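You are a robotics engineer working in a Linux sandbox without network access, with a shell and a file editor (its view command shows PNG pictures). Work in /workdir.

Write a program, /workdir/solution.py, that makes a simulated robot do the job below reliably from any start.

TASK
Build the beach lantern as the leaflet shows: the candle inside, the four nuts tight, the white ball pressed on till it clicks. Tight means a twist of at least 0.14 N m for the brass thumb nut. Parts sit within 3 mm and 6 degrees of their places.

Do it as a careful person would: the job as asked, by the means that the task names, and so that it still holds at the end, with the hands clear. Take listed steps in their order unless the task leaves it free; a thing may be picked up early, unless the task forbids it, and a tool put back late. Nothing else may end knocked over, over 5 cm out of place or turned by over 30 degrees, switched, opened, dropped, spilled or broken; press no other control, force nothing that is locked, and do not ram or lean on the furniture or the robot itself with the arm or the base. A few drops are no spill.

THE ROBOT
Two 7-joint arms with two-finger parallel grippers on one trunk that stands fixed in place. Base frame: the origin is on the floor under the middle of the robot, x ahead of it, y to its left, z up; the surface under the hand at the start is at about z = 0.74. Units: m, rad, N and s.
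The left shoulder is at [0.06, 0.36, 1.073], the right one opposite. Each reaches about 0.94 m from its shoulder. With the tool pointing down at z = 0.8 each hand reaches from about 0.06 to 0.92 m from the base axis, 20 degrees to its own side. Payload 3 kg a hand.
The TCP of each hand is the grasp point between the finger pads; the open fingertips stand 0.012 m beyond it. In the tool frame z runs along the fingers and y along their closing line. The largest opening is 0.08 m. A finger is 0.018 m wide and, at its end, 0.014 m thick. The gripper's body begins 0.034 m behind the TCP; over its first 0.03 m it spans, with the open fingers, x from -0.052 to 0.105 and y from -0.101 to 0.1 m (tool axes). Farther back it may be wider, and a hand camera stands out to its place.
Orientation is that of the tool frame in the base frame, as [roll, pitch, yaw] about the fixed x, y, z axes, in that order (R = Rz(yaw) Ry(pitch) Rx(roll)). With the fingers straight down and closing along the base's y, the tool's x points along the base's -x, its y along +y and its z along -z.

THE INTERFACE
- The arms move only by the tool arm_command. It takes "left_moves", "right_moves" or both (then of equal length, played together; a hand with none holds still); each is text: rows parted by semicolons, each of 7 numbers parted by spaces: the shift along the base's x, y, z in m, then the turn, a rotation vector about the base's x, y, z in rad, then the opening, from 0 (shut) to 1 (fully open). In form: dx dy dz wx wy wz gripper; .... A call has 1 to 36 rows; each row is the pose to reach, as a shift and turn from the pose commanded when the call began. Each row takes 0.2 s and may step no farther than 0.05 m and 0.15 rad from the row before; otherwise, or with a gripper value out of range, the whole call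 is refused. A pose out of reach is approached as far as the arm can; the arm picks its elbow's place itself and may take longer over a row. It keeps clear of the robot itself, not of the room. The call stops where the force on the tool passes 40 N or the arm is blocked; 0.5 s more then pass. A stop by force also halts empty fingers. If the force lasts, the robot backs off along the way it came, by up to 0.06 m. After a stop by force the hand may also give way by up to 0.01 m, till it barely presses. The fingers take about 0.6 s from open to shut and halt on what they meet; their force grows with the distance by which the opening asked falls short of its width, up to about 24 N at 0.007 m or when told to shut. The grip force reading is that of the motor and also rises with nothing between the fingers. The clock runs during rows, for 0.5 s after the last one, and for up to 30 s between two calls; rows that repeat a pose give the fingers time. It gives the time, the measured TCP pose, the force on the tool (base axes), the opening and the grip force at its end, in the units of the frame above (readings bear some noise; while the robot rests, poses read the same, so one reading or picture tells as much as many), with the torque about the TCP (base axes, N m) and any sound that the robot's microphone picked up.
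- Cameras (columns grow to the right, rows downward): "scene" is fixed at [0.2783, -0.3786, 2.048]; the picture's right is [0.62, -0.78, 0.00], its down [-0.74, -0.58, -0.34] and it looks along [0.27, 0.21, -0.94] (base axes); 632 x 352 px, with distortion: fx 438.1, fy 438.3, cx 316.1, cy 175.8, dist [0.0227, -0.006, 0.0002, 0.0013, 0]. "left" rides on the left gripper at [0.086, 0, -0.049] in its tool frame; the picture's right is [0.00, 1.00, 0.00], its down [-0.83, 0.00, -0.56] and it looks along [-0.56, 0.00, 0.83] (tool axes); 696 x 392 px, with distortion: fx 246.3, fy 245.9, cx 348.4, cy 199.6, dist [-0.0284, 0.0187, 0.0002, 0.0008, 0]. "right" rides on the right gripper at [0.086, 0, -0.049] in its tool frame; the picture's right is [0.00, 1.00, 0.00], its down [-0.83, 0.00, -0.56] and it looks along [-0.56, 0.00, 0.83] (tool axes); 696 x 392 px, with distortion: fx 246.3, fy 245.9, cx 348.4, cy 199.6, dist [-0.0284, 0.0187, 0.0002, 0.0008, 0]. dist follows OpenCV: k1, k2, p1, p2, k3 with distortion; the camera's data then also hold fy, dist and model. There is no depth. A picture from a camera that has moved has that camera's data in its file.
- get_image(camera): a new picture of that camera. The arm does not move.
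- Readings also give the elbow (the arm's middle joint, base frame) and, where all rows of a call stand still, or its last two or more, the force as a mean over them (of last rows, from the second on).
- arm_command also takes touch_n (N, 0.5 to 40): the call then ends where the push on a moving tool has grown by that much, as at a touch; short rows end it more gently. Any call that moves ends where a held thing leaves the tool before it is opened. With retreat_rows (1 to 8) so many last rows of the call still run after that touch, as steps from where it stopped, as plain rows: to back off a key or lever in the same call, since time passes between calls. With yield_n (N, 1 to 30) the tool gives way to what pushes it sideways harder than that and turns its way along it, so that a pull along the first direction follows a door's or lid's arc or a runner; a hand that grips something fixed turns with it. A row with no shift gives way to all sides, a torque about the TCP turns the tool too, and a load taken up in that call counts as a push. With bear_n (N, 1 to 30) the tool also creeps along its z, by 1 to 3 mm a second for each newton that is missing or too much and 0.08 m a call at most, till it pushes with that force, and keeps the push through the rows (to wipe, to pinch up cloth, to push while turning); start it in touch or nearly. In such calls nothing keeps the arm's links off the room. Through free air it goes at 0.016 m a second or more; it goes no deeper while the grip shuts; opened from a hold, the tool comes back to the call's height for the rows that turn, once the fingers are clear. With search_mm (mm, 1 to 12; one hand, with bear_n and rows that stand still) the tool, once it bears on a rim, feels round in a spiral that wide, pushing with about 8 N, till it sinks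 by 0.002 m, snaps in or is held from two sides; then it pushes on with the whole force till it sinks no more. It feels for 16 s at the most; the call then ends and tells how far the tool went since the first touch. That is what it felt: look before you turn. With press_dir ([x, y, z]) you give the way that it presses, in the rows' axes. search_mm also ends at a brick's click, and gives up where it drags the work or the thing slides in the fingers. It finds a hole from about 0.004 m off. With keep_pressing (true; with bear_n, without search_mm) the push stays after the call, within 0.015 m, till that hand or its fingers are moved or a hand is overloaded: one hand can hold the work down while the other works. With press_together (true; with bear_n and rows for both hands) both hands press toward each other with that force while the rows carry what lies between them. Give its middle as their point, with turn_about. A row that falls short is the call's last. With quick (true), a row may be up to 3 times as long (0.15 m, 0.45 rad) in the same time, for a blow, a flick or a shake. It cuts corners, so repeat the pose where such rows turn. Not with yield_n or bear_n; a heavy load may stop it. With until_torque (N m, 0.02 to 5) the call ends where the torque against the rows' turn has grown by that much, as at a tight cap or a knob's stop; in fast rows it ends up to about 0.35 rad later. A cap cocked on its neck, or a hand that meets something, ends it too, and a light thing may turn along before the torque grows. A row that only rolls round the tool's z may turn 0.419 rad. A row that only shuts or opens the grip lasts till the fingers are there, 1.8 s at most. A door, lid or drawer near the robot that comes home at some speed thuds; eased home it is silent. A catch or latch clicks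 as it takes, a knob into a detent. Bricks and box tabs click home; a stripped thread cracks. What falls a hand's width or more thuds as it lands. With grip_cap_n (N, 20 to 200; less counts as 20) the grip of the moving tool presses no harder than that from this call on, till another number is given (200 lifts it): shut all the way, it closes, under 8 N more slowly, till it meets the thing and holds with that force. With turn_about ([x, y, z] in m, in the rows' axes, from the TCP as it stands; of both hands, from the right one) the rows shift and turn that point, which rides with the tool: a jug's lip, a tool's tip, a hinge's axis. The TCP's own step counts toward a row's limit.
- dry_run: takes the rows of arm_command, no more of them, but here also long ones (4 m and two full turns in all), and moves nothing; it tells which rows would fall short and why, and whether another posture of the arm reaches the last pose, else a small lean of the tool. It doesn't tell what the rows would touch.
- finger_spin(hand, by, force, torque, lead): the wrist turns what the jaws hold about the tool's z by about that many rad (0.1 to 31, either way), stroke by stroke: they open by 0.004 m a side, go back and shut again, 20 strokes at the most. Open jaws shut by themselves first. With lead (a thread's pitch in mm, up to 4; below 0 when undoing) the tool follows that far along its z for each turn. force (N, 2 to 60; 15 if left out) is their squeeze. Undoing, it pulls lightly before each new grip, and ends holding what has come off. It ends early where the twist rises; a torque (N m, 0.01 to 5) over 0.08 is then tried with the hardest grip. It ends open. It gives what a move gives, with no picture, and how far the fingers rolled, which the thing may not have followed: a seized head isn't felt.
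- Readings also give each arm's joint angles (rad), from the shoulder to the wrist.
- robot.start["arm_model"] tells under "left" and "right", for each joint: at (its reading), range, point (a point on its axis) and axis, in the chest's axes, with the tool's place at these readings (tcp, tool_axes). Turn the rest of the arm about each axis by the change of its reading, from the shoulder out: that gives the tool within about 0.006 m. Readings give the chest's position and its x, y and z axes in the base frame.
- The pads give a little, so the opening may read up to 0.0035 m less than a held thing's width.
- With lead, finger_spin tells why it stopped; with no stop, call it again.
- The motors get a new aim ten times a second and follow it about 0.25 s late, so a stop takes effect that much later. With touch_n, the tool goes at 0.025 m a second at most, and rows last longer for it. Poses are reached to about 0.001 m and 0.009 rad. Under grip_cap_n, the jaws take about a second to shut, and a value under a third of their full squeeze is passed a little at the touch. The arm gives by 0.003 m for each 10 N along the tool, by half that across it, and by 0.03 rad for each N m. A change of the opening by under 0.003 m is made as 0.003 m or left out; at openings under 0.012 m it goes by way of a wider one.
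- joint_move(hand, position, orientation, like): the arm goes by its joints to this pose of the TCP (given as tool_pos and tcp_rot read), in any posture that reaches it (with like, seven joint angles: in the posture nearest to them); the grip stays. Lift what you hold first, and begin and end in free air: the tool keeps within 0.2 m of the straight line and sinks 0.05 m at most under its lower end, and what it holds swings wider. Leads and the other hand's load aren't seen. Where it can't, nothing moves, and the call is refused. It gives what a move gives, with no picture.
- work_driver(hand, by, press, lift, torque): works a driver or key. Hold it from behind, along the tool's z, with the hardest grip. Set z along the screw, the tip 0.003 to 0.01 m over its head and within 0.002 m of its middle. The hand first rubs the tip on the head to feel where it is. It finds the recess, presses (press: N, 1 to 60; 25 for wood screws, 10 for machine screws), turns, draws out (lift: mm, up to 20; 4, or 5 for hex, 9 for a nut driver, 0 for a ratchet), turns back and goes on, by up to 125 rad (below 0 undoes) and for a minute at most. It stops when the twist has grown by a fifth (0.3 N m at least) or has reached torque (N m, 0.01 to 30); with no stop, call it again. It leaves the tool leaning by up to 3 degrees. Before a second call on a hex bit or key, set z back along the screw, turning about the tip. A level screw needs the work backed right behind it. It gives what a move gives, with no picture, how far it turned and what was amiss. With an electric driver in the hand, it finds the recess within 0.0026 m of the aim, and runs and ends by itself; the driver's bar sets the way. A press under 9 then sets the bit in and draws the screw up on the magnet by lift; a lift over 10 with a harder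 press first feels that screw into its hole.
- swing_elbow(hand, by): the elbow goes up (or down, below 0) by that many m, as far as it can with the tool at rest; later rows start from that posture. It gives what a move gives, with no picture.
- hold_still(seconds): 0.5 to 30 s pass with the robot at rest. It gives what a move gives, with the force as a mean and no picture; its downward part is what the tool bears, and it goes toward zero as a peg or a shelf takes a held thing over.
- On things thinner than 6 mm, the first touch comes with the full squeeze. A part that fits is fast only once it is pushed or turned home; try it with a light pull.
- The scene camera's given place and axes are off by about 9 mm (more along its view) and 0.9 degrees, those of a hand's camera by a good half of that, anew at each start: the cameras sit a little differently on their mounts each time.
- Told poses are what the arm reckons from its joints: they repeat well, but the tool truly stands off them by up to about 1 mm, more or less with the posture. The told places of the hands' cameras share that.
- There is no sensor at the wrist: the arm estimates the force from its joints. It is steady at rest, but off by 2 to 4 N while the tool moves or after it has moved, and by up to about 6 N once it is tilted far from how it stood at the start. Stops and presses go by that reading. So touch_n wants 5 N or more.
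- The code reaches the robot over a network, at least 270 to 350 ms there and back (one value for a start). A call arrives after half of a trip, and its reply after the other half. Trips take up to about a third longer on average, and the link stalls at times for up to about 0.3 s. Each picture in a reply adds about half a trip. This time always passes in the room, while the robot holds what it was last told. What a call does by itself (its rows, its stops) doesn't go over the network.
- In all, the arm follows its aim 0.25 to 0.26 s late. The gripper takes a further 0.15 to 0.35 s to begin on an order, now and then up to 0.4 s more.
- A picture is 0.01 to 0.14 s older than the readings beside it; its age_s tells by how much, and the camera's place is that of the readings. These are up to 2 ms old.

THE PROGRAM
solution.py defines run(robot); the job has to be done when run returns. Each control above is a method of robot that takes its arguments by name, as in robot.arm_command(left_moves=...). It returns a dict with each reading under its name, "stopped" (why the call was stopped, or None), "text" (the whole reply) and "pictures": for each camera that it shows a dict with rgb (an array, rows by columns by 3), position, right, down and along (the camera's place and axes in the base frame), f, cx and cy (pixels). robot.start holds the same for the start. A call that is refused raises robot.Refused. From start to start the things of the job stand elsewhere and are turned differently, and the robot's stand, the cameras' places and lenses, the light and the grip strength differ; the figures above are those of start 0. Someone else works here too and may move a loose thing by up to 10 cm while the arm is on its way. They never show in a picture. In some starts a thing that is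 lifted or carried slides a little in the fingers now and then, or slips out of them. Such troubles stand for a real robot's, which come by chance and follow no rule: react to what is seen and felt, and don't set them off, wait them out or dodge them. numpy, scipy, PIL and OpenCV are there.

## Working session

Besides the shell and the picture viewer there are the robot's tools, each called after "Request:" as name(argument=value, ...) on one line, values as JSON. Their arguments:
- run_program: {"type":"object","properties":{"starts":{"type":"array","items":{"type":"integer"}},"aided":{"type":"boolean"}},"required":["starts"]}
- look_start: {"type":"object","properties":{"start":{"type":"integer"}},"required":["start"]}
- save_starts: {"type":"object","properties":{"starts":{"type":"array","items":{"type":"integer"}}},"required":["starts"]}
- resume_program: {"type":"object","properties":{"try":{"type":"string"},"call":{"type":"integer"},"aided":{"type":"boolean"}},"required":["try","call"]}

Start 0 reads:
t: 0.0
left_tool_pos: [0.5447, 0.1563, 1.0879]
left_tcp_rot: [-3.141, 0.0, -3.141]
left_contact_force: [0.0, 0.0, 0.0]
left_moment: [0.0, 0.0, 0.0]
left_finger_gap: 0.0799
left_finger_force: 0.1
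left_joint angles: [0.314, -0.079, 0.082, 2.117, 0.007, 1.101, 0.394]
left_elbow: [0.1121, 0.336, 1.3939]
right_tool_pos: [0.5876, -0.3477, 1.0604]
right_tcp_rot: [3.141, 0.0, 3.141]
right_contact_force: [0.0, 0.0, 0.0]
right_moment: [0.0, 0.0, 0.0]
right_finger_gap: 0.0799
right_finger_force: 0.1
right_joint angles: [0.031, -0.047, -0.009, 2.154, 0.0, 1.035, 0.023]
right_elbow: [0.1281, -0.3589, 1.3929]
chest position: [0.0001, 0.0001, 1.073]
chest axes: [[1.0, 0.0004, 0.0], [-0.0004, 1.0, 0.0], [0.0, 0.0, 1.0]]
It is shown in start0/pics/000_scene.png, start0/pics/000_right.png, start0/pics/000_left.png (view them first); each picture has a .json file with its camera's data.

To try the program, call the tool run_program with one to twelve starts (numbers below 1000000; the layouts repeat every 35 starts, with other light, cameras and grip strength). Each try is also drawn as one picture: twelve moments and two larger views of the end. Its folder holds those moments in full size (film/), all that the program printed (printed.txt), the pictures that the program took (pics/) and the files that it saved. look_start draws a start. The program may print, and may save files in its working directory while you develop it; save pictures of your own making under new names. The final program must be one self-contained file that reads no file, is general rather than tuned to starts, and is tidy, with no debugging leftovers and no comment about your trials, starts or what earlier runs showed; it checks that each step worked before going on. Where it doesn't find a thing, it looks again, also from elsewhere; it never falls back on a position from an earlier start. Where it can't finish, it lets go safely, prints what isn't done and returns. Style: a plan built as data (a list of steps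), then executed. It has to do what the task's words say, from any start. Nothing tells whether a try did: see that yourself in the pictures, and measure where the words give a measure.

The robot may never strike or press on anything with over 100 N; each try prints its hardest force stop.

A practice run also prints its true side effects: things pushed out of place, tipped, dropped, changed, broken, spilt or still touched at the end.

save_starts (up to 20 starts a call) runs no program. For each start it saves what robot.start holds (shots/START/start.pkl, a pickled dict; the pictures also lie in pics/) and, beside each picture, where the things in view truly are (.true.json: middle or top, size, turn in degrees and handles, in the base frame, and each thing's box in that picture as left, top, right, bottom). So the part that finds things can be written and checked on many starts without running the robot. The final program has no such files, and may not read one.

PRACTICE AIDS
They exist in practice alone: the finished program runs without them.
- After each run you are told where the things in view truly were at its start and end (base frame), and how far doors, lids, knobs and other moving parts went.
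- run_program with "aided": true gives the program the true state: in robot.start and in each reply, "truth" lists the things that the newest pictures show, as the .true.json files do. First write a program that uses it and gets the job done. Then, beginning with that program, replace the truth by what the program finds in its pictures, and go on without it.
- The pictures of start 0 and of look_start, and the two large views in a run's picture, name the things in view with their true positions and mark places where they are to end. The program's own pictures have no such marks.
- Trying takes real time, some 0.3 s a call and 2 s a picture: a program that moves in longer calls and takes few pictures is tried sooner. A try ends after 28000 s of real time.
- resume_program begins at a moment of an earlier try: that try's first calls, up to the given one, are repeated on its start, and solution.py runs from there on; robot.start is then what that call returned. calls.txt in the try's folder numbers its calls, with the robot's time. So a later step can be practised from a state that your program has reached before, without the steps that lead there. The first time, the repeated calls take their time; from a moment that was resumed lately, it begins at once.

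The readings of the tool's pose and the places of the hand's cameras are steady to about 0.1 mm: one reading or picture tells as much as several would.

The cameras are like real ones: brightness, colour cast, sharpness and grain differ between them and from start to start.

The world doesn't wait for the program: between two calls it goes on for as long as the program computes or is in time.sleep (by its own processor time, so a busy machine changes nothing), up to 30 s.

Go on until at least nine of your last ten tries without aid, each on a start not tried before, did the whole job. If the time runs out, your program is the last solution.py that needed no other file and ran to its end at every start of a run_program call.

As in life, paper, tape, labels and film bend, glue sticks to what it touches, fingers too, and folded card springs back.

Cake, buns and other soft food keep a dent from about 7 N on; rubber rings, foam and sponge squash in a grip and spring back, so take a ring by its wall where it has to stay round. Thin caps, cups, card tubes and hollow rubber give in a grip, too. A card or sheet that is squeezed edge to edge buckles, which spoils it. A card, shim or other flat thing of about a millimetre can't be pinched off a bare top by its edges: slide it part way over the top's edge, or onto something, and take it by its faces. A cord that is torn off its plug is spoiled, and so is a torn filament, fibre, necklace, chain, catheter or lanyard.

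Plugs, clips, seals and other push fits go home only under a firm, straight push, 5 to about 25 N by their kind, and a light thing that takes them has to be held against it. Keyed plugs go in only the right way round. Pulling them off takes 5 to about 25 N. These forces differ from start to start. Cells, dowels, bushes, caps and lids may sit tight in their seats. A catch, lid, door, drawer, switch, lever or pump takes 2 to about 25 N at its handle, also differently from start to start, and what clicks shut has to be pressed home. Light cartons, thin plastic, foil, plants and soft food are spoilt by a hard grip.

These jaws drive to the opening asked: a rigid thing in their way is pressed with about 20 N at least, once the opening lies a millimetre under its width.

```bash
cd /workdir; ls -laR . | head -50; cat start0/pics/*.json; nproc; free -g; python3 -c "import cv2, numpy, scipy; print(cv2.__version__, numpy.__version__, scipy.__version__)"
```

```text
.:
total 16
drwxr-xr-x  4 agent agent 4096 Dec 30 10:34 .
drwxr-xr-x 22 root  root  4096 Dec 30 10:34 ..
drwxr-xr-x  2 agent agent 4096 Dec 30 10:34 pics
drwxr-xr-x  3 agent agent 4096 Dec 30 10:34 start0

./pics:
total 8
drwxr-xr-x 2 agent agent 4096 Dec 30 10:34 .
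drwxr-xr-x 4 agent agent 4096 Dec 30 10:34 ..

./start0:
total 12
drwxr-xr-x 3 agent agent 4096 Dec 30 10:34 .
drwxr-xr-x 4 agent agent 4096 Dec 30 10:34 ..
drwxr-xr-x 2 agent agent 4096 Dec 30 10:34 pics

./start0/pics:
total 1080
drwxr-xr-x 2 agent agent   4096 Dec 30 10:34 .
drwxr-xr-x 3 agent agent   4096 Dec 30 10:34 ..
-rw-r--r-- 1 agent agent    273 Jan  1  1970 000_left.json
-rw-r--r-- 1 agent agent 343301 Jan  1  1970 000_left.png
-rw-r--r-- 1 agent agent    272 Jan  1  1970 000_right.json
-rw-r--r-- 1 agent agent 356428 Jan  1  1970 000_right.png
-rw-r--r-- 1 agent agent    272 Jan  1  1970 000_scene.json
-rw-r--r-- 1 agent agent 379034 Jan  1  1970 000_scene.png
{"position": [0.459, 0.156, 1.1366], "right": [-0.0004, 1.0, -0.0005], "down": [0.8261, 0.0006, 0.5636], "along": [0.5636, -0.0002, -0.8261], "f": 246.3, "cx": 348.4, "cy": 199.6, "fy": 245.9, "dist": [-0.0284, 0.0187, 0.0002, 0.0008, 0], "model": "radial", "age_s": 0.027}{"position": [0.5007, -0.3477, 1.1083], "right": [-0.0002, 1.0, 0.0003], "down": [0.8268, -0.0, 0.5626], "along": [0.5626, 0.0004, -0.8268], "f": 246.3, "cx": 348.4, "cy": 199.6, "fy": 245.9, "dist": [-0.0284, 0.0187, 0.0002, 0.0008, 0], "model": "radial", "age_s": 0.027}{"position": [0.2783, -0.3786, 2.048], "right": [0.6198, -0.7847, 0.0], "down": [-0.738, -0.5829, -0.34], "along": [0.2668, 0.2108, -0.9404], "f": 438.1, "cx": 316.1, "cy": 175.8, "fy": 438.3, "dist": [0.0227, -0.006, 0.0002, 0.0013, 0], "model": "radial", "age_s": 0.043}2
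               total        used        free      shared  buff/cache   available
Mem:               3           0           3           0           0           3
Swap:              0           0           0
4.12.0 2.3.5 1.16.1
```

View /workdir/start0/pics/000_scene.png

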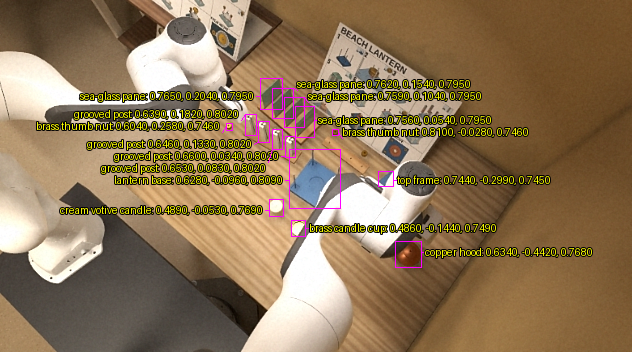

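View /workdir/start0/pics/000_right.png

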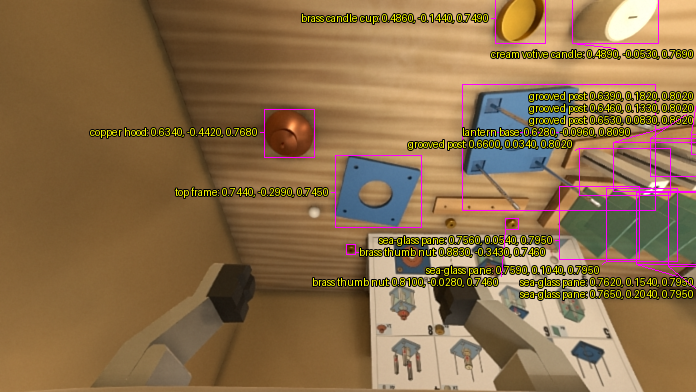

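View /workdir/start0/pics/000_left.png

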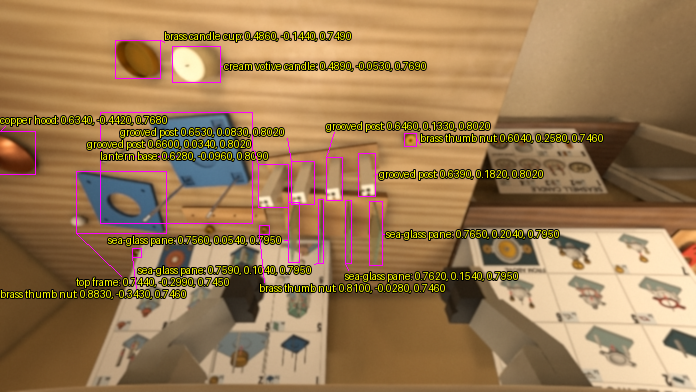

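Request:
save_starts(starts=[0,1,2,3,4,5,6,7,8,9,10,11,12,13,14,15,16,17,18,19])

```text
shots/0: start.pkl, pics/000_scene.true.json, pics/000_right.true.json, pics/000_left.true.json
shots/1: start.pkl, pics/000_scene.true.json, pics/000_right.true.json, pics/000_left.true.json
shots/2: start.pkl, pics/000_scene.true.json, pics/000_right.true.json, pics/000_left.true.json
shots/3: start.pkl, pics/000_scene.true.json, pics/000_right.true.json, pics/000_left.true.json
shots/4: start.pkl, pics/000_scene.true.json, pics/000_right.true.json, pics/000_left.true.json
shots/5: start.pkl, pics/000_scene.true.json, pics/000_right.true.json, pics/000_left.true.json
shots/6: start.pkl, pics/000_scene.true.json, pics/000_right.true.json, pics/000_left.true.json
shots/7: start.pkl, pics/000_scene.true.json, pics/000_right.true.json, pics/000_left.true.json
shots/8: start.pkl, pics/000_scene.true.json, pics/000_right.true.json, pics/000_left.true.json
shots/9: start.pkl, pics/000_scene.true.json, pics/000_right.true.json, pics/000_left.true.json
shots/10: start.pkl, pics/000_scene.true.json, pics/000_right.true.json, pics/000_left.true.json
shots/11: start.pkl, pics/000_scene.true.json, pics/000_right.true.json, pics/000_left.true.json
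shots/12: start.pkl, pics/000_scene.true.json, pics/000_right.true.json, pics/000_left.true.json
shots/13: start.pkl, pics/000_scene.true.json, pics/000_right.true.json, pics/000_left.true.json
shots/14: start.pkl, pics/000_scene.true.json, pics/000_right.true.json, pics/000_left.true.json
shots/15: start.pkl, pics/000_scene.true.json, pics/000_right.true.json, pics/000_left.true.json
shots/16: start.pkl, pics/000_scene.true.json, pics/000_right.true.json, pics/000_left.true.json
shots/17: start.pkl, pics/000_scene.true.json, pics/000_right.true.json, pics/000_left.true.json
shots/18: start.pkl, pics/000_scene.true.json, pics/000_right.true.json, pics/000_left.true.json
shots/19: start.pkl, pics/000_scene.true.json, pics/000_right.true.json, pics/000_left.true.json
```

Request:
look_start(start=1)

```text
t: 0.0
left_tool_pos: [0.5358, 0.0413, 1.0589]
left_tcp_rot: [3.142, 0.0, -3.14]
left_contact_force: [0.0, 0.0, 0.0]
left_moment: [0.0, 0.0, 0.0]
left_finger_gap: 0.08
left_finger_force: 0.0
left_joint angles: [0.457, 0.087, 0.138, 1.993, -0.014, 1.061, 0.6]
left_elbow: [0.1531, 0.302, 1.3809]
right_tool_pos: [0.5164, -0.4388, 1.0643]
right_tcp_rot: [3.142, 0.002, 3.141]
right_contact_force: [0.0, 0.0, 0.0]
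right_moment: [0.0, 0.0, 0.0]
right_finger_gap: 0.08
right_finger_force: 0.1
right_joint angles: [-0.159, -0.244, -0.012, 2.36, -0.003, 1.025, -0.169]
right_elbow: [0.0629, -0.362, 1.4]
chest position: [0.0001, 0.0, 1.0729]
chest axes: [[1.0, 0.0004, 0.0], [-0.0004, 1.0, 0.0], [0.0, 0.0, 1.0]]
pictures: runs/002_start1/pics/000_scene.png, runs/002_start1/pics/000_right.png, runs/002_start1/pics/000_left.png
```

```bash
cd /workdir; ls shots/0 shots/0/pics; python3 -c "
import json
for c in ['scene','right','left']:
    d=json.load(open(f'shots/0/pics/000_{c}.true.json'))
    print(c, type(d))
    for x in (d if isinstance(d,list) else d.items()): print('  ',x)
import pickle
s=pickle.load(open('shots/0/start.pkl','rb'))
for k,v in s.items():
    if k!='pictures': print(k, v)
print({k:(list(v.keys())) for k,v in s['pictures'].items()})
"
```

```text
shots/0:
pics
start.pkl

shots/0/pics:
000_left.json
000_left.png
000_left.true.json
000_right.json
000_right.png
000_right.true.json
000_scene.json
000_scene.png
000_scene.true.json
scene <class 'dict'>
   ('time_s', 0.0)
   ('things', [{'name': 'lantern base', 'centre': [0.628, -0.096, 0.809], 'size': [0.126, 0.126, 0.137], 'yaw': -86.0, 'tilt': 0, 'foot_top_z': [0.74, 0.877], 'box': [289, 149, 340, 208]}, {'name': 'grooved post', 'centre': [0.66, 0.034, 0.802], 'size': [0.018, 0.018, 0.104], 'yaw': -82.0, 'tilt': 0, 'foot_top_z': [0.75, 0.854], 'box': [285, 136, 295, 157]}, {'name': 'sea-glass pane', 'centre': [0.756, 0.054, 0.795], 'size': [0.082, 0.003, 0.099], 'yaw': -3.0, 'tilt': 2, 'foot_top_z': [0.746, 0.845], 'box': [295, 106, 314, 137]}, {'name': 'grooved post', 'centre': [0.653, 0.083, 0.802], 'size': [0.018, 0.018, 0.104], 'yaw': -82.0, 'tilt': 0, 'foot_top_z': [0.75, 0.854], 'box': [272, 129, 282, 149]}, {'name':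 'sea-glass pane', 'centre': [0.759, 0.104, 0.795], 'size': [0.082, 0.003, 0.099], 'yaw': -3.0, 'tilt': 2, 'foot_top_z': [0.746, 0.845], 'box': [284, 97, 304, 127]}, {'name': 'grooved post', 'centre': [0.646, 0.133, 0.802], 'size': [0.018, 0.018, 0.104], 'yaw': -82.0, 'tilt': 0, 'foot_top_z': [0.75, 0.854], 'box': [258, 121, 269, 142]}, {'name': 'sea-glass pane', 'centre': [0.762, 0.154, 0.795], 'size': [0.082, 0.003, 0.099], 'yaw': -3.0, 'tilt': 2, 'foot_top_z': [0.746, 0.845], 'box': [272, 88, 293, 118]}, {'name': 'grooved post', 'centre': [0.639, 0.182, 0.802], 'size': [0.018, 0.018, 0.104], 'yaw': -82.0, 'tilt': 0, 'foot_top_z': [0.75, 0.854], 'box': [245, 114, 256, 135]}, {'name': 'sea-glass pane', 'centre': [0.765, 0.204, 0.795], 'size': [0.082, 0.003, 0.099], 'yaw': -3.0, 'tilt': 2, 'foot_top_z': [0.746, 0.845], 'box': [260, 78, 282, 109]}, {'name': 'brass candle cup', 'centre': [0.486, -0.144, 0.749], 'size': [0.046, 0.046, 0.018], 'yaw': 26.0, 'tilt': 0, 'foot_top_z': [0.74, 0.758], 'box': [291, 220, 305, 236]}, {'name': 'cream votive candle', 'centre': [0.489, -0.053, 0.769], 'size': [0.04, 0.04, 0.059], 'yaw': -21.0, 'tilt': 0, 'foot_top_z': [0.74, 0.799], 'box': [269, 199, 283, 216]}, {'name': 'top frame', 'centre': [0.744, -0.299, 0.745], 'size': [0.126, 0.126, 0.01], 'yaw': -102.0, 'tilt': 0, 'foot_top_z': [0.74, 0.75], 'box': [378, 171, 393, 186]}, {'name': 'copper hood', 'centre': [0.634, -0.442, 0.768], 'size': [0.076, 0.076, 0.056], 'yaw': 156.0, 'tilt': 0, 'foot_top_z': [0.74, 0.796], 'box': [395, 241, 421, 267]}, {'name': 'brass thumb nut', 'centre': [0.604, 0.258, 0.746], 'size': [0.019, 0.018, 0.012], 'yaw': -80.0, 'tilt': 0, 'foot_top_z': [0.74, 0.752], 'box': [226, 123, 232, 130]}, {'name': 'brass thumb nut', 'centre': [0.81, -0.028, 0.746], 'size':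 [0.019, 0.018, 0.012], 'yaw': 147.0, 'tilt': 0, 'foot_top_z': [0.74, 0.752], 'box': [332, 129, 338, 135]}, {'name': 'brass thumb nut', 'centre': [0.883, -0.343, 0.746], 'size': [0.019, 0.018, 0.012], 'yaw': -138.0, 'tilt': 0, 'foot_top_z': [0.74, 0.752]}])
right <class 'dict'>
   ('time_s', 0.0)
   ('things', [{'name': 'lantern base', 'centre': [0.628, -0.096, 0.809], 'size': [0.126, 0.126, 0.137], 'yaw': -86.0, 'tilt': 0, 'foot_top_z': [0.74, 0.877], 'box': [462, 84, 655, 210]}, {'name': 'grooved post', 'centre': [0.66, 0.034, 0.802], 'size': [0.018, 0.018, 0.104], 'yaw': -82.0, 'tilt': 0, 'foot_top_z': [0.75, 0.854], 'box': [579, 148, 670, 195]}, {'name': 'sea-glass pane', 'centre': [0.756, 0.054, 0.795], 'size': [0.082, 0.003, 0.099], 'yaw': -3.0, 'tilt': 2, 'foot_top_z': [0.746, 0.845], 'box': [559, 186, 639, 259]}, {'name': 'grooved post', 'centre': [0.653, 0.083, 0.802], 'size': [0.018, 0.018, 0.104], 'yaw': -82.0, 'tilt': 0, 'foot_top_z': [0.75, 0.854], 'box': [613, 142, 723, 191]}, {'name': 'sea-glass pane', 'centre': [0.759, 0.104, 0.795], 'size': [0.082, 0.003, 0.099], 'yaw': -3.0, 'tilt': 2, 'foot_top_z': [0.746, 0.845], 'box': [606, 188, 677, 261]}, {'name': 'grooved post', 'centre': [0.646, 0.133, 0.802], 'size': [0.018, 0.018, 0.104], 'yaw': -82.0, 'tilt': 0, 'foot_top_z': [0.75, 0.854], 'box': [650, 138, 723, 176]}, {'name': 'sea-glass pane', 'centre': [0.762, 0.154, 0.795], 'size': [0.082, 0.003, 0.099], 'yaw': -3.0, 'tilt': 2, 'foot_top_z': [0.746, 0.845], 'box': [636, 192, 718, 264]}, {'name': 'grooved post', 'centre': [0.639, 0.182, 0.802], 'size': [0.018, 0.018, 0.104], 'yaw': -82.0, 'tilt': 0, 'foot_top_z': [0.75, 0.854], 'box': [691, 134, 723, 154]}, {'name': 'sea-glass pane', 'centre': [0.765, 0.204, 0.795], 'size': [0.082, 0.003, 0.099], 'yaw': -3.0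, 'tilt': 2, 'foot_top_z': [0.746, 0.845], 'box': [668, 191, 723, 266]}, {'name': 'brass candle cup', 'centre': [0.486, -0.144, 0.749], 'size': [0.046, 0.046, 0.018], 'yaw': 26.0, 'tilt': 0, 'foot_top_z': [0.74, 0.758], 'box': [495, -2, 545, 43]}, {'name': 'cream votive candle', 'centre': [0.489, -0.053, 0.769], 'size': [0.04, 0.04, 0.059], 'yaw': -21.0, 'tilt': 0, 'foot_top_z': [0.74, 0.799], 'box': [572, -9, 658, 43]}, {'name': 'top frame', 'centre': [0.744, -0.299, 0.745], 'size': [0.126, 0.126, 0.01], 'yaw': -102.0, 'tilt': 0, 'foot_top_z': [0.74, 0.75], 'box': [335, 155, 421, 227]}, {'name': 'copper hood', 'centre': [0.634, -0.442, 0.768], 'size': [0.076, 0.076, 0.056], 'yaw': 156.0, 'tilt': 0, 'foot_top_z': [0.74, 0.796], 'box': [264, 109, 314, 157]}, {'name': 'brass thumb nut', 'centre': [0.604, 0.258, 0.746], 'size': [0.019, 0.018, 0.012], 'yaw': -80.0, 'tilt': 0, 'foot_top_z': [0.74, 0.752]}, {'name': 'brass thumb nut', 'centre': [0.81, -0.028, 0.746], 'size': [0.019, 0.018, 0.012], 'yaw': 147.0, 'tilt': 0, 'foot_top_z': [0.74, 0.752], 'box': [505, 218, 518, 229]}, {'name': 'brass thumb nut', 'centre': [0.883, -0.343, 0.746], 'size': [0.019, 0.018, 0.012], 'yaw': -138.0, 'tilt': 0, 'foot_top_z': [0.74, 0.752], 'box': [346, 244, 355, 254]}])
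left <class 'dict'>
   ('time_s', 0.0)
   ('things', [{'name': 'lantern base', 'centre': [0.628, -0.096, 0.809], 'size': [0.126, 0.126, 0.137], 'yaw': -86.0, 'tilt': 0, 'foot_top_z': [0.74, 0.877], 'box': [100, 112, 252, 223]}, {'name': 'grooved post', 'centre': [0.66, 0.034, 0.802], 'size': [0.018, 0.018, 0.104], 'yaw': -82.0, 'tilt': 0, 'foot_top_z': [0.75, 0.854], 'box': [258, 164, 288, 207]}, {'name': 'sea-glass pane', 'centre': [0.756, 0.054, 0.795], 'size': [0.082, 0.003, 0.099], 'yaw': -3.0, 'tilt': 2, 'foot_top_z': [0.746, 0.845], 'box': [288, 202, 299, 262]}, {'name': 'grooved post', 'centre': [0.653, 0.083, 0.802], 'size': [0.018, 0.018, 0.104], 'yaw': -82.0, 'tilt': 0, 'foot_top_z': [0.75, 0.854], 'box': [291, 161, 314, 204]}, {'name': 'sea-glass pane', 'centre': [0.759, 0.104, 0.795], 'size': [0.082, 0.003, 0.099], 'yaw': -3.0, 'tilt': 2, 'foot_top_z': [0.746, 0.845], 'box': [318, 199, 323, 263]}, {'name': 'grooved post', 'centre': [0.646, 0.133, 0.802], 'size': [0.018, 0.018, 0.104], 'yaw': -82.0, 'tilt': 0, 'foot_top_z': [0.75, 0.854], 'box': [326, 157, 342, 200]}, {'name': 'sea-glass pane', 'centre': [0.762, 0.154, 0.795], 'size': [0.082, 0.003, 0.099], 'yaw': -3.0, 'tilt': 2, 'foot_top_z': [0.746, 0.845], 'box': [345, 200, 351, 263]}, {'name': 'grooved post', 'centre': [0.639, 0.182, 0.802], 'size': [0.018, 0.018, 0.104], 'yaw': -82.0, 'tilt': 0, 'foot_top_z': [0.75, 0.854], 'box': [358, 153, 375, 196]}, {'name': 'sea-glass pane', 'centre': [0.765, 0.204, 0.795], 'size': [0.082, 0.003, 0.099], 'yaw': -3.0, 'tilt': 2, 'foot_top_z': [0.746, 0.845], 'box': [369, 201, 382, 265]}, {'name': 'brass candle cup', 'centre': [0.486, -0.144, 0.749], 'size': [0.046, 0.046, 0.018], 'yaw': 26.0, 'tilt': 0, 'foot_top_z': [0.74, 0.758], 'box': [115, 40, 160, 78]}, {'name':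 'cream votive candle', 'centre': [0.489, -0.053, 0.769], 'size': [0.04, 0.04, 0.059], 'yaw': -21.0, 'tilt': 0, 'foot_top_z': [0.74, 0.799], 'box': [172, 46, 220, 82]}, {'name': 'top frame', 'centre': [0.744, -0.299, 0.745], 'size': [0.126, 0.126, 0.01], 'yaw': -102.0, 'tilt': 0, 'foot_top_z': [0.74, 0.75], 'box': [76, 171, 166, 233]}, {'name': 'copper hood', 'centre': [0.634, -0.442, 0.768], 'size': [0.076, 0.076, 0.056], 'yaw': 156.0, 'tilt': 0, 'foot_top_z': [0.74, 0.796], 'box': [-24, 131, 35, 174]}, {'name': 'brass thumb nut', 'centre': [0.604, 0.258, 0.746], 'size': [0.019, 0.018, 0.012], 'yaw': -80.0, 'tilt': 0, 'foot_top_z': [0.74, 0.752], 'box': [404, 133, 416, 146]}, {'name': 'brass thumb nut', 'centre': [0.81, -0.028, 0.746], 'size': [0.019, 0.018, 0.012], 'yaw': 147.0, 'tilt': 0, 'foot_top_z': [0.74, 0.752], 'box': [259, 225, 269, 234]}, {'name': 'brass thumb nut', 'centre': [0.883, -0.343, 0.746], 'size': [0.019, 0.018, 0.012], 'yaw': -138.0, 'tilt': 0, 'foot_top_z': [0.74, 0.752], 'box': [132, 248, 141, 257]}])
stopped None
text t: 0.0
left_tool_pos: [0.5447, 0.1563, 1.0879]
left_tcp_rot: [-3.141, 0.0, -3.141]
left_contact_force: [0.0, 0.0, 0.0]
left_moment: [0.0, 0.0, 0.0]
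left_finger_gap: 0.0799
left_finger_force: 0.1
left_joint angles: [0.314, -0.079, 0.082, 2.117, 0.007, 1.101, 0.394]
left_elbow: [0.1121, 0.336, 1.3939]
right_tool_pos: [0.5876, -0.3477, 1.0604]
right_tcp_rot: [3.141, 0.0, 3.141]
right_contact_force: [0.0, 0.0, 0.0]
right_moment: [0.0, 0.0, 0.0]
right_finger_gap: 0.0799
right_finger_force: 0.1
right_joint angles: [0.031, -0.047, -0.009, 2.154, 0.0, 1.035, 0.023]
right_elbow: [0.1281, -0.3589, 1.3929]
chest position: [0.0001, 0.0001, 1.073]
chest axes: [[1.0, 0.0004, 0.0], [-0.0004, 1.0, 0.0], [0.0, 0.0, 1.0]]
t 0.0
left_tool_pos [0.5447, 0.1563, 1.0879]
left_tcp_rot [-3.141, 0.0, -3.141]
left_contact_force [0.0, 0.0, 0.0]
left_moment [0.0, 0.0, 0.0]
left_finger_gap 0.0799
left_finger_force 0.1
left_joint angles [0.314, -0.079, 0.082, 2.117, 0.007, 1.101, 0.394]
left_elbow [0.1121, 0.336, 1.3939]
right_tool_pos [0.5876, -0.3477, 1.0604]
right_tcp_rot [3.141, 0.0, 3.141]
right_contact_force [0.0, 0.0, 0.0]
right_moment [0.0, 0.0, 0.0]
right_finger_gap 0.0799
right_finger_force 0.1
right_joint angles [0.031, -0.047, -0.009, 2.154, 0.0, 1.035, 0.023]
right_elbow [0.1281, -0.3589, 1.3929]
chest position [0.0001, 0.0001, 1.073]
chest axes [[1.0, 0.0004, 0.0], [-0.0004, 1.0, 0.0], [0.0, 0.0, 1.0]]
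arm_model {'left': {'at': [0.31398, -0.07784, 0.0829, 2.11639, 0.00716, 1.10218, 0.39375], 'range': [[-2.86234, 2.86234], [-1.72788, 1.72788], [-2.86234, 2.86234], [0.10472, 3.03687], [-2.86234, 2.86234], [-0.57596, 3.12414], [-3.64774, 2.07694]], 'point': [[0.06, 0.36, 0.0], [0.06, 0.36, 0.0], [0.0366, 0.3676, 0.315], [0.1125, 0.3358, 0.3214], [0.4631, 0.1896, 0.2218], [0.4631, 0.1896, 0.2218], [0.5445, 0.1558, 0.1149]], 'axis': [[0.0, 0.0, -1.0], [0.3088, 0.9511, 0.0], [0.074, -0.024, -0.997], [0.3863, 0.9224, 0.0064], [-0.8243, 0.3421, 0.4511], [0.3833, 0.9236, 0.0], [-0.0006, 0.0003, 1.0]], 'slides': [False, False, False, False, False, False, False], 'tcp': [0.5446, 0.1558, 0.0149], 'tool_axes': [[-1.0, -0.0005, -0.0006], [-0.0005, 1.0, -0.0003], [0.0006, -0.0003, -1.0]]}, 'right': {'at': [0.03142, -0.04747, -0.0089, 2.15426, 0.00035, 1.0355, 0.02199], 'range': [[-2.86234, 2.86234], [-1.72788, 1.72788], [-2.86234, 2.86234], [0.10472, 3.03687], [-2.86234, 2.86234], [-0.57596, 3.12414], [-3.64774, 2.07694]], 'point': [[0.06, -0.36, 0.0], [0.06, -0.36, 0.0], [0.045, -0.3605, 0.3156], [0.1274, -0.3586, 0.3196], [0.4996, -0.3502, 0.1944], [0.4996, -0.3502, 0.1944], [0.5875, -0.3481, 0.0874]], 'axis': [[0.0, 0.0, 1.0], [-0.0314, 0.9995, 0.0], [-0.0474, -0.0015, 0.9989], [-0.0226, 0.9997, 0.0004], [0.8596, 0.0196, -0.5106], [-0.0224, 0.9998, 0.0007], [-0.0006, 0.0007, -1.0]], 'slides': [False, False, False, False, False, False, False], 'tcp': [0.5874, -0.348, -0.0126], 'tool_axes': [[-1.0, -0.0005, 0.0006], [-0.0005, 1.0, 0.0007], [-0.0006, 0.0007, -1.0]]}}
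{'scene': ['position', 'right', 'down', 'along', 'f', 'cx', 'cy', 'fy', 'dist', 'model', 'age_s', 'rgb'], 'right': ['position', 'right', 'down', 'along', 'f', 'cx', 'cy', 'fy', 'dist', 'model', 'age_s', 'rgb'], 'left': ['position', 'right', 'down', 'along', 'f', 'cx', 'cy', 'fy', 'dist', 'model', 'age_s', 'rgb']}
```

Request:
save_starts(starts=[20,21,22,23,24,25,26,27,28,29,30,31,32,33,34])

```text
shots/20: start.pkl, pics/000_scene.true.json, pics/000_right.true.json, pics/000_left.true.json
shots/21: start.pkl, pics/000_scene.true.json, pics/000_right.true.json, pics/000_left.true.json
shots/22: start.pkl, pics/000_scene.true.json, pics/000_right.true.json, pics/000_left.true.json
shots/23: start.pkl, pics/000_scene.true.json, pics/000_right.true.json, pics/000_left.true.json
shots/24: start.pkl, pics/000_scene.true.json, pics/000_right.true.json, pics/000_left.true.json
shots/25: start.pkl, pics/000_scene.true.json, pics/000_right.true.json, pics/000_left.true.json
shots/26: start.pkl, pics/000_scene.true.json, pics/000_right.true.json, pics/000_left.true.json
shots/27: start.pkl, pics/000_scene.true.json, pics/000_right.true.json, pics/000_left.true.json
shots/28: start.pkl, pics/000_scene.true.json, pics/000_right.true.json, pics/000_left.true.json
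shots/29: start.pkl, pics/000_scene.true.json, pics/000_right.true.json, pics/000_left.true.json
shots/30: start.pkl, pics/000_scene.true.json, pics/000_right.true.json, pics/000_left.true.json
shots/31: start.pkl, pics/000_scene.true.json, pics/000_right.true.json, pics/000_left.true.json
shots/32: start.pkl, pics/000_scene.true.json, pics/000_right.true.json, pics/000_left.true.json
shots/33: start.pkl, pics/000_scene.true.json, pics/000_right.true.json, pics/000_left.true.json
shots/34: start.pkl, pics/000_scene.true.json, pics/000_right.true.json, pics/000_left.true.json
```

View /workdir/runs/002_start1/pics/000_scene.png

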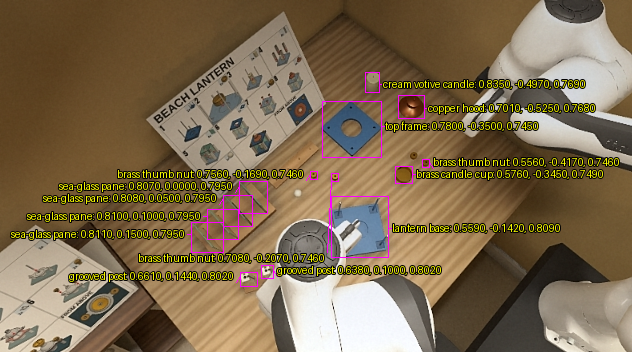

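View /workdir/runs/002_start1/pics/000_right.png

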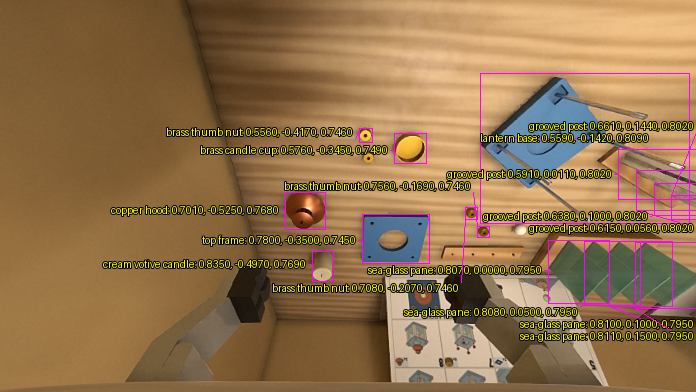

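```bash
cd /workdir; mkdir -p tools view; cat > tools/summ.py <<'E'
import json,pickle,numpy as np
for s in range(35):
    seen={}
    for c in ['scene','right','left']:
        d=json.load(open(f'shots/{s}/pics/000_{c}.true.json'))
        for x in d['things']:
            seen[(x['name'],tuple(x['centre']))]=x
    st=pickle.load(open(f'shots/{s}/start.pkl','rb'))
    print('---',s,len(seen),'L',st['left_tool_pos'],'R',st['right_tool_pos'],'scene',st['pictures']['scene']['position'], st['pictures']['scene']['rgb'].shape, st['pictures']['right']['rgb'].shape, st['pictures']['right']['f'])
    by={}
    for (n,c),x in seen.items(): by.setdefault(n,[]).append(x)
    out=[]
    for n,l in by.items():
        out.append(n.split()[-1]+':'+' '.join('(%.2f,%.2f|%d)'%(x['centre'][0],x['centre'][1],x['yaw']) for x in (l if n not in('grooved post','sea-glass pane') else [l[0],l[-1]])))
    print('   ','; '.join(out))
E
python3 tools/summ.py
```

```text
--- 0 16 L [0.5447, 0.1563, 1.0879] R [0.5876, -0.3477, 1.0604] scene [ 0.2783 -0.3786  2.048 ] (352, 632, 3) (392, 696, 3) 246.3
    base:(0.63,-0.10|-86); post:(0.66,0.03|-82) (0.64,0.18|-82); pane:(0.76,0.05|-3) (0.77,0.20|-3); cup:(0.49,-0.14|26); candle:(0.49,-0.05|-21); frame:(0.74,-0.30|-102); hood:(0.63,-0.44|156); nut:(0.60,0.26|-80) (0.81,-0.03|147) (0.88,-0.34|-138)
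--- 1 16 L [0.5358, 0.0413, 1.0589] R [0.5164, -0.4388, 1.0643] scene [0.4795 0.0732 1.7517] (352, 632, 3) (392, 696, 3) 246.3
    base:(0.56,-0.14|-36); post:(0.59,0.01|-118) (0.66,0.14|-118); pane:(0.81,0.00|-2) (0.81,0.15|-2); cup:(0.58,-0.34|20); candle:(0.83,-0.50|71); frame:(0.78,-0.35|0); hood:(0.70,-0.53|-124); nut:(0.76,-0.17|-19) (0.71,-0.21|-79) (0.56,-0.42|60)
--- 2 16 L [0.4761, 0.237, 1.0475] R [0.5196, -0.2426, 1.0758] scene [0.4571 0.6764 1.3786] (352, 632, 3) (392, 696, 3) 246.3
    base:(0.62,-0.03|-175); post:(0.67,0.11|-87) (0.67,0.26|-87); pane:(0.77,0.10|-1) (0.78,0.25|-1); cup:(0.60,-0.15|-88); candle:(0.67,-0.15|-16); frame:(0.79,-0.24|-90); hood:(0.89,-0.37|-23); nut:(0.73,-0.10|-51) (0.48,-0.03|98) (0.74,-0.01|166)
--- 3 16 L [0.5433, 0.2104, 1.0509] R [0.6479, -0.2615, 1.0778] scene [0.1375 0.6641 1.1804] (352, 632, 3) (392, 696, 3) 246.3
    base:(0.55,-0.03|176); post:(0.67,0.10|-89) (0.67,0.25|-89); pane:(0.82,0.09|15) (0.78,0.24|15); cup:(0.74,-0.35|68); candle:(0.64,-0.36|-85); frame:(0.79,-0.23|-84); hood:(0.65,-0.16|31); nut:(0.70,0.01|104) (0.68,-0.05|77) (0.74,-0.05|-149)
--- 4 16 L [0.5716, 0.1823, 1.0194] R [0.5579, -0.2381, 1.0565] scene [0.3367 0.6901 1.2324] (352, 632, 3) (392, 696, 3) 246.3
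    base:(0.70,-0.04|-96); post:(0.58,0.09|-116) (0.64,0.22|-116); pane:(0.79,0.14|-10) (0.82,0.28|-10); cup:(0.66,-0.41|-174); candle:(0.57,-0.07|-168); frame:(0.80,-0.26|-89); hood:(0.94,-0.38|146); nut:(0.65,-0.21|-91) (0.64,-0.27|129) (0.51,-0.26|54)
--- 5 16 L [0.5985, 0.2663, 1.0458] R [0.4708, -0.2517, 1.0081] scene [0.3123 0.7217 1.0838] (352, 632, 3) (392, 696, 3) 246.3
    base:(0.68,-0.02|88); post:(0.62,0.12|-75) (0.58,0.27|-75); pane:(0.78,0.09|-6) (0.80,0.24|-6); cup:(0.60,-0.24|-68); candle:(0.49,-0.28|96); frame:(0.77,-0.29|-96); hood:(0.92,-0.38|-84); nut:(0.77,-0.14|-76) (0.61,-0.12|-15) (0.86,-0.04|80)
--- 6 16 L [0.3944, 0.6138, 1.0184] R [0.4492, -0.3053, 1.0371] scene [0.1833 0.5708 1.7553] (352, 632, 3) (392, 696, 3) 246.3
    base:(0.58,-0.07|-110); post:(0.72,0.10|-91) (0.73,0.25|-91); pane:(0.82,0.14|-1) (0.82,0.29|-1); cup:(0.64,0.09|-42); candle:(0.69,-0.27|91); frame:(0.84,-0.24|-90); hood:(0.88,-0.40|122); nut:(0.81,-0.10|-158) (0.69,-0.08|61) (0.63,-0.18|-94)
--- 7 16 L [0.6057, 0.1881, 0.9834] R [0.475, -0.2881, 1.0432] scene [0.2549 1.0616 1.3005] (352, 632, 3) (392, 696, 3) 246.3
    base:(0.70,-0.06|-93); post:(0.51,0.06|-112) (0.56,0.20|-112); pane:(0.80,0.08|-2) (0.81,0.23|-2); cup:(0.79,-0.28|146); candle:(0.51,-0.15|122); frame:(0.84,-0.42|-106); hood:(0.55,-0.44|165); nut:(0.55,-0.06|24) (0.83,-0.09|91) (0.71,0.07|-74)
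--- 8 16 L [0.6252, 0.2236, 0.9984] R [0.4884, -0.3107, 1.0447] scene [ 0.423  -0.3184  1.8476] (352, 632, 3) (392, 696, 3) 246.3
    base:(0.53,-0.05|-118); post:(0.66,0.01|-96) (0.67,0.17|-96); pane:(0.80,0.06|8) (0.78,0.21|8); cup:(0.52,-0.36|98); candle:(0.59,-0.46|115); frame:(0.75,-0.30|-76); hood:(0.85,-0.48|-28); nut:(0.69,0.25|-75) (0.80,-0.12|68) (0.68,-0.08|9)
--- 9 16 L [0.5364, 0.2618, 1.0186] R [0.5572, -0.2732, 1.0783] scene [0.2704 0.6677 1.0628] (352, 632, 3) (392, 696, 3) 246.3
    base:(0.75,-0.06|-92); post:(0.72,0.13|-88) (0.71,0.28|-88); pane:(0.82,0.10|-12) (0.85,0.25|-12); cup:(0.67,-0.43|-101); candle:(0.56,-0.11|169); frame:(0.80,-0.27|-6); hood:(0.93,-0.43|127); nut:(0.87,-0.12|-86) (0.68,-0.20|-152) (0.66,0.13|-120)
--- 10 16 L [0.6695, 0.1822, 1.0135] R [0.5151, -0.3136, 1.0053] scene [ 0.4295 -0.2601  1.7648] (352, 632, 3) (392, 696, 3) 246.3
    base:(0.50,-0.05|-147); post:(0.60,0.10|-67) (0.54,0.24|-67); pane:(0.72,0.10|-2) (0.72,0.26|-2); cup:(0.52,-0.33|-167); candle:(0.64,-0.26|89); frame:(0.74,-0.24|-90); hood:(0.74,-0.40|-77); nut:(0.81,0.17|-145) (0.68,-0.05|-32) (0.88,-0.30|-160)
--- 11 16 L [0.6274, 0.1459, 1.0233] R [0.6091, -0.32, 0.9898] scene [0.3093 0.6493 1.2578] (352, 632, 3) (392, 696, 3) 246.3
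    base:(0.65,-0.05|-88); post:(0.57,0.10|-85) (0.56,0.25|-85); pane:(0.71,0.15|-1) (0.71,0.30|-1); cup:(0.44,-0.24|19); candle:(0.53,-0.10|65); frame:(0.70,-0.24|-95); hood:(0.73,-0.46|-41); nut:(0.66,0.05|-25) (0.53,0.03|64) (0.60,-0.27|-106)
--- 12 16 L [0.5407, 0.218, 1.0838] R [0.6038, -0.2758, 0.998] scene [ 0.4666 -0.1703  1.7541] (352, 632, 3) (392, 696, 3) 246.3
    base:(0.71,-0.04|-102); post:(0.65,0.10|-93) (0.65,0.25|-93); pane:(0.79,0.10|8) (0.77,0.25|8); cup:(0.64,-0.34|84); candle:(0.56,-0.03|118); frame:(0.77,-0.24|-97); hood:(0.71,-0.46|-135); nut:(0.90,-0.30|107) (0.73,-0.16|-126) (0.55,0.12|-125)
--- 13 16 L [0.5978, 0.1894, 1.0041] R [0.6367, -0.2144, 1.0106] scene [ 0.4272 -0.1662  1.7778] (352, 632, 3) (392, 696, 3) 246.3
    base:(0.71,-0.04|-100); post:(0.54,0.07|-100) (0.57,0.21|-100); pane:(0.80,0.11|12) (0.76,0.26|12); cup:(0.62,-0.37|174); candle:(0.55,-0.29|156); frame:(0.79,-0.24|-90); hood:(0.91,-0.42|-15); nut:(0.90,-0.34|-50) (0.56,0.00|54) (0.68,-0.29|-40)
--- 14 16 L [0.5749, 0.173, 1.0432] R [0.5471, -0.2255, 1.0126] scene [0.2464 0.9747 1.4042] (352, 632, 3) (392, 696, 3) 246.3
    base:(0.66,-0.03|-87); post:(0.49,0.05|-79) (0.46,0.20|-79); pane:(0.75,0.13|-3) (0.76,0.28|-3); cup:(0.48,-0.26|127); candle:(0.62,-0.14|-105); frame:(0.74,-0.24|-90); hood:(0.75,-0.38|132); nut:(0.71,-0.13|117) (0.57,-0.31|155) (0.55,-0.16|-36)
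--- 15 16 L [0.4793, 0.0751, 1.0241] R [0.5226, -0.4407, 0.9908] scene [ 0.3792 -0.4531  1.7875] (352, 632, 3) (392, 696, 3) 246.3
    base:(0.56,-0.16|135); post:(0.56,0.03|-94) (0.57,0.18|-94); pane:(0.75,0.04|3) (0.74,0.19|3); cup:(0.83,-0.40|-99); candle:(0.48,-0.31|14); frame:(0.74,-0.29|-90); hood:(0.79,-0.51|-21); nut:(0.71,-0.15|22) (0.67,0.26|-142) (0.70,-0.21|-8)
--- 16 16 L [0.5819, 0.2519, 1.0761] R [0.5467, -0.2748, 1.0071] scene [0.5463 0.1937 1.7255] (352, 632, 3) (392, 696, 3) 246.3
    base:(0.71,-0.02|-89); post:(0.70,0.09|-96) (0.72,0.24|-96); pane:(0.82,0.13|-14) (0.86,0.28|-14); cup:(0.66,-0.33|-32); candle:(0.63,-0.21|65); frame:(0.84,-0.24|-90); hood:(0.88,-0.36|-86); nut:(0.75,-0.15|19) (0.58,0.10|79) (0.82,-0.04|-163)
--- 17 16 L [0.6125, 0.1594, 1.016] R [0.5286, -0.4123, 1.0784] scene [-0.4626  2.1871  1.7524] (352, 632, 3) (392, 696, 3) 246.3
    base:(0.61,-0.11|-96); post:(0.61,0.04|-90) (0.61,0.19|-90); pane:(0.73,0.07|6) (0.71,0.21|6); cup:(0.47,-0.10|-41); candle:(0.51,-0.33|165); frame:(0.75,-0.28|-87); hood:(0.72,-0.51|-63); nut:(0.81,-0.16|140) (0.72,-0.14|-55) (0.59,-0.23|141)
--- 18 16 L [0.6519, 0.2468, 1.0395] R [0.6286, -0.2821, 1.0675] scene [0.3988 0.0637 1.7455] (352, 632, 3) (392, 696, 3) 246.3
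    base:(0.70,-0.09|81); post:(0.65,0.12|-96) (0.67,0.27|-96); pane:(0.81,0.09|7) (0.79,0.24|7); cup:(0.52,-0.24|-174); candle:(0.66,-0.33|86); frame:(0.78,-0.24|-90); hood:(0.91,-0.38|71); nut:(0.64,0.05|-85) (0.78,0.03|116) (0.73,-0.31|168)
--- 19 16 L [0.6719, 0.1833, 1.0404] R [0.4491, -0.2821, 1.021] scene [ 0.3224 -0.1582  1.7131] (352, 632, 3) (392, 696, 3) 246.3
    base:(0.69,-0.05|-97); post:(0.55,0.03|-91) (0.56,0.18|-91); pane:(0.80,0.10|2) (0.79,0.24|2); cup:(0.55,-0.12|98); candle:(0.55,-0.33|-70); frame:(0.79,-0.24|-90); hood:(0.79,-0.41|-124); nut:(0.70,0.20|-11) (0.79,-0.23|162) (0.53,-0.03|162)
--- 20 16 L [0.5212, 0.0978, 0.9905] R [0.4769, -0.4019, 0.9914] scene [0.4582 0.6982 1.0726] (352, 632, 3) (392, 696, 3) 246.3
    base:(0.53,-0.10|-177); post:(0.50,0.04|-114) (0.56,0.18|-114); pane:(0.77,0.04|8) (0.74,0.18|8); cup:(0.56,-0.39|28); candle:(0.59,-0.28|97); frame:(0.72,-0.28|-81); hood:(0.74,-0.50|-12); nut:(0.70,-0.04|-166) (0.59,-0.21|-160) (0.76,-0.42|-174)
--- 21 16 L [0.6312, 0.2823, 1.0786] R [0.4759, -0.2635, 0.9861] scene [ 0.3761 -0.0799  1.8638] (352, 632, 3) (392, 696, 3) 246.3
    base:(0.60,-0.06|19); post:(0.59,0.12|-100) (0.62,0.27|-100); pane:(0.74,0.10|-9) (0.77,0.25|-9); cup:(0.69,-0.23|-168); candle:(0.44,-0.25|136); frame:(0.90,-0.40|155); hood:(0.56,-0.40|-107); nut:(0.87,0.27|-7) (0.76,-0.31|147) (0.77,-0.20|157)
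--- 22 16 L [0.5109, 0.1823, 1.0781] R [0.542, -0.3085, 1.0451] scene [0.2821 0.6484 1.1894] (352, 632, 3) (392, 696, 3) 246.3
    base:(0.70,-0.07|10); post:(0.67,0.07|-87) (0.67,0.22|-87); pane:(0.77,0.14|2) (0.77,0.29|2); cup:(0.58,0.12|23); candle:(0.61,-0.28|8); frame:(0.78,-0.23|-178); hood:(0.77,-0.46|45); nut:(0.48,-0.13|-74) (0.88,0.24|-79) (0.55,-0.07|-144)
--- 23 16 L [0.5948, 0.1779, 1.0762] R [0.5561, -0.2838, 1.0709] scene [ 0.2599 -0.4415  2.0622] (352, 632, 3) (392, 696, 3) 246.3
    base:(0.63,-0.11|144); post:(0.62,0.03|-90) (0.62,0.18|-90); pane:(0.74,0.09|5) (0.73,0.24|5); cup:(0.60,-0.27|-89); candle:(0.46,-0.20|84); frame:(0.73,-0.31|-95); hood:(0.73,-0.45|-133); nut:(0.47,0.10|139) (0.78,-0.24|22) (0.47,-0.42|-70)
--- 24 16 L [0.5041, 0.1448, 1.0367] R [0.4979, -0.337, 1.0377] scene [ 0.4398 -0.0753  1.7676] (352, 632, 3) (392, 696, 3) 246.3
    base:(0.66,-0.14|-93); post:(0.53,-0.03|-77) (0.49,0.12|-77); pane:(0.72,-0.00|0) (0.72,0.15|0); cup:(0.48,-0.19|134); candle:(0.52,-0.37|-107); frame:(0.75,-0.32|-86); hood:(0.71,-0.49|-113); nut:(0.69,0.22|-171) (0.81,-0.17|-125) (0.53,-0.30|-53)
--- 25 16 L [0.4797, 0.1895, 1.0495] R [0.5435, -0.2012, 1.0639] scene [0.2293 0.8225 1.5951] (352, 632, 3) (392, 696, 3) 246.3
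    base:(0.64,-0.06|-78); post:(0.63,0.07|-89) (0.63,0.22|-89); pane:(0.73,0.09|0) (0.73,0.24|0); cup:(0.73,-0.24|-63); candle:(0.43,-0.05|103); frame:(0.57,-0.42|128); hood:(0.82,-0.44|-150); nut:(0.55,0.08|169) (0.81,0.12|-126) (0.51,-0.21|-80)
--- 26 16 L [0.5472, 0.1802, 1.0014] R [0.4529, -0.2935, 1.0077] scene [0.2388 0.0255 1.7848] (352, 632, 3) (392, 696, 3) 246.3
    base:(0.65,-0.09|18); post:(0.64,0.04|-84) (0.63,0.19|-84); pane:(0.75,0.05|-4) (0.76,0.20|-4); cup:(0.60,-0.26|-117); candle:(0.67,-0.46|12); frame:(0.72,-0.29|-1); hood:(0.47,-0.27|2); nut:(0.64,0.27|63) (0.46,0.04|12) (0.53,-0.10|-132)
--- 27 16 L [0.6374, 0.1996, 1.0091] R [0.579, -0.361, 1.0856] scene [ 0.4023 -0.0814  1.7612] (352, 632, 3) (392, 696, 3) 246.3
    base:(0.71,-0.04|-89); post:(0.64,0.12|-90) (0.64,0.27|-90); pane:(0.78,0.10|3) (0.78,0.25|3); cup:(0.50,-0.09|14); candle:(0.57,-0.29|-141); frame:(0.79,-0.24|-90); hood:(0.81,-0.39|-162); nut:(0.54,0.06|156) (0.66,-0.21|14) (0.89,0.23|-123)
--- 28 16 L [0.6049, 0.1434, 0.9949] R [0.4677, -0.3131, 1.0757] scene [ 0.4623 -0.1307  1.7491] (352, 632, 3) (392, 696, 3) 246.3
    base:(0.70,-0.16|-86); post:(0.63,0.02|-91) (0.63,0.17|-91); pane:(0.78,0.04|-1) (0.78,0.19|-1); cup:(0.58,-0.26|-85); candle:(0.53,-0.39|-134); frame:(0.77,-0.34|-91); hood:(0.77,-0.49|147); nut:(0.53,-0.16|99) (0.68,0.04|82) (0.61,-0.15|-94)
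--- 29 16 L [0.5803, 0.0271, 1.0686] R [0.4552, -0.4419, 1.0052] scene [0.3115 0.5719 1.4852] (352, 632, 3) (392, 696, 3) 246.3
    base:(0.40,-0.32|118); post:(0.47,0.01|-114) (0.53,0.15|-114); pane:(0.73,0.03|-5) (0.74,0.18|-5); cup:(0.58,-0.22|-104); candle:(0.49,-0.11|-164); frame:(0.75,-0.30|-94); hood:(0.80,-0.49|77); nut:(0.61,-0.09|120) (0.71,-0.10|122) (0.69,-0.20|57)
--- 30 16 L [0.5511, 0.1825, 1.0643] R [0.492, -0.2278, 0.9914] scene [ 0.4635 -0.0421  1.8032] (352, 632, 3) (392, 696, 3) 246.3
    base:(0.70,-0.06|73); post:(0.66,0.09|-90) (0.66,0.24|-90); pane:(0.77,0.08|4) (0.76,0.23|4); cup:(0.68,-0.19|60); candle:(0.55,-0.12|-21); frame:(0.79,-0.24|-90); hood:(0.79,-0.45|161); nut:(0.77,0.32|-132) (0.84,-0.35|-124) (0.55,0.04|70)
--- 31 16 L [0.4827, 0.203, 0.9892] R [0.4861, -0.2392, 1.0043] scene [0.4157 0.0233 1.7769] (352, 632, 3) (392, 696, 3) 246.3
    base:(0.66,-0.09|-78); post:(0.62,0.12|-86) (0.61,0.27|-86); pane:(0.72,0.13|2) (0.71,0.28|2); cup:(0.52,-0.10|-63); candle:(0.90,-0.37|-37); frame:(0.74,-0.24|-90); hood:(0.63,-0.37|-7); nut:(0.47,0.03|97) (0.74,0.06|-106) (0.58,-0.28|9)
--- 32 16 L [0.5582, 0.1242, 1.041] R [0.4355, -0.2805, 1.058] scene [0.0987 0.7857 1.5103] (352, 632, 3) (392, 696, 3) 246.3
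    base:(0.60,-0.14|3); post:(0.72,0.04|-91) (0.72,0.18|-91); pane:(0.82,0.07|-7) (0.84,0.22|-7); cup:(0.90,-0.34|180); candle:(0.90,-0.43|-24); frame:(0.76,-0.28|-86); hood:(0.67,-0.49|-158); nut:(0.60,0.03|132) (0.83,-0.23|-33) (0.61,-0.31|-106)
--- 33 16 L [0.517, 0.125, 1.0612] R [0.4988, -0.2898, 1.026] scene [0.3031 0.6031 1.2384] (352, 632, 3) (392, 696, 3) 246.3
    base:(0.54,-0.11|-133); post:(0.55,0.04|-90) (0.55,0.19|-90); pane:(0.76,0.06|13) (0.72,0.21|13); cup:(0.88,-0.36|-120); candle:(0.71,-0.03|86); frame:(0.74,-0.27|-94); hood:(0.57,-0.49|106); nut:(0.60,-0.27|-19) (0.76,-0.03|54) (0.66,-0.07|-84)
--- 34 16 L [0.6002, 0.3271, 1.0431] R [0.5097, -0.2479, 1.0789] scene [0.4016 0.0512 1.7833] (352, 632, 3) (392, 696, 3) 246.3
    base:(0.64,-0.03|-173); post:(0.47,0.12|-125) (0.56,0.24|-125); pane:(0.73,0.09|-1) (0.73,0.24|-1); cup:(0.57,-0.33|-164); candle:(0.52,-0.40|-160); frame:(0.73,-0.28|-91); hood:(0.77,-0.40|1); nut:(0.81,0.12|96) (0.64,-0.20|51) (0.51,-0.08|66)
```

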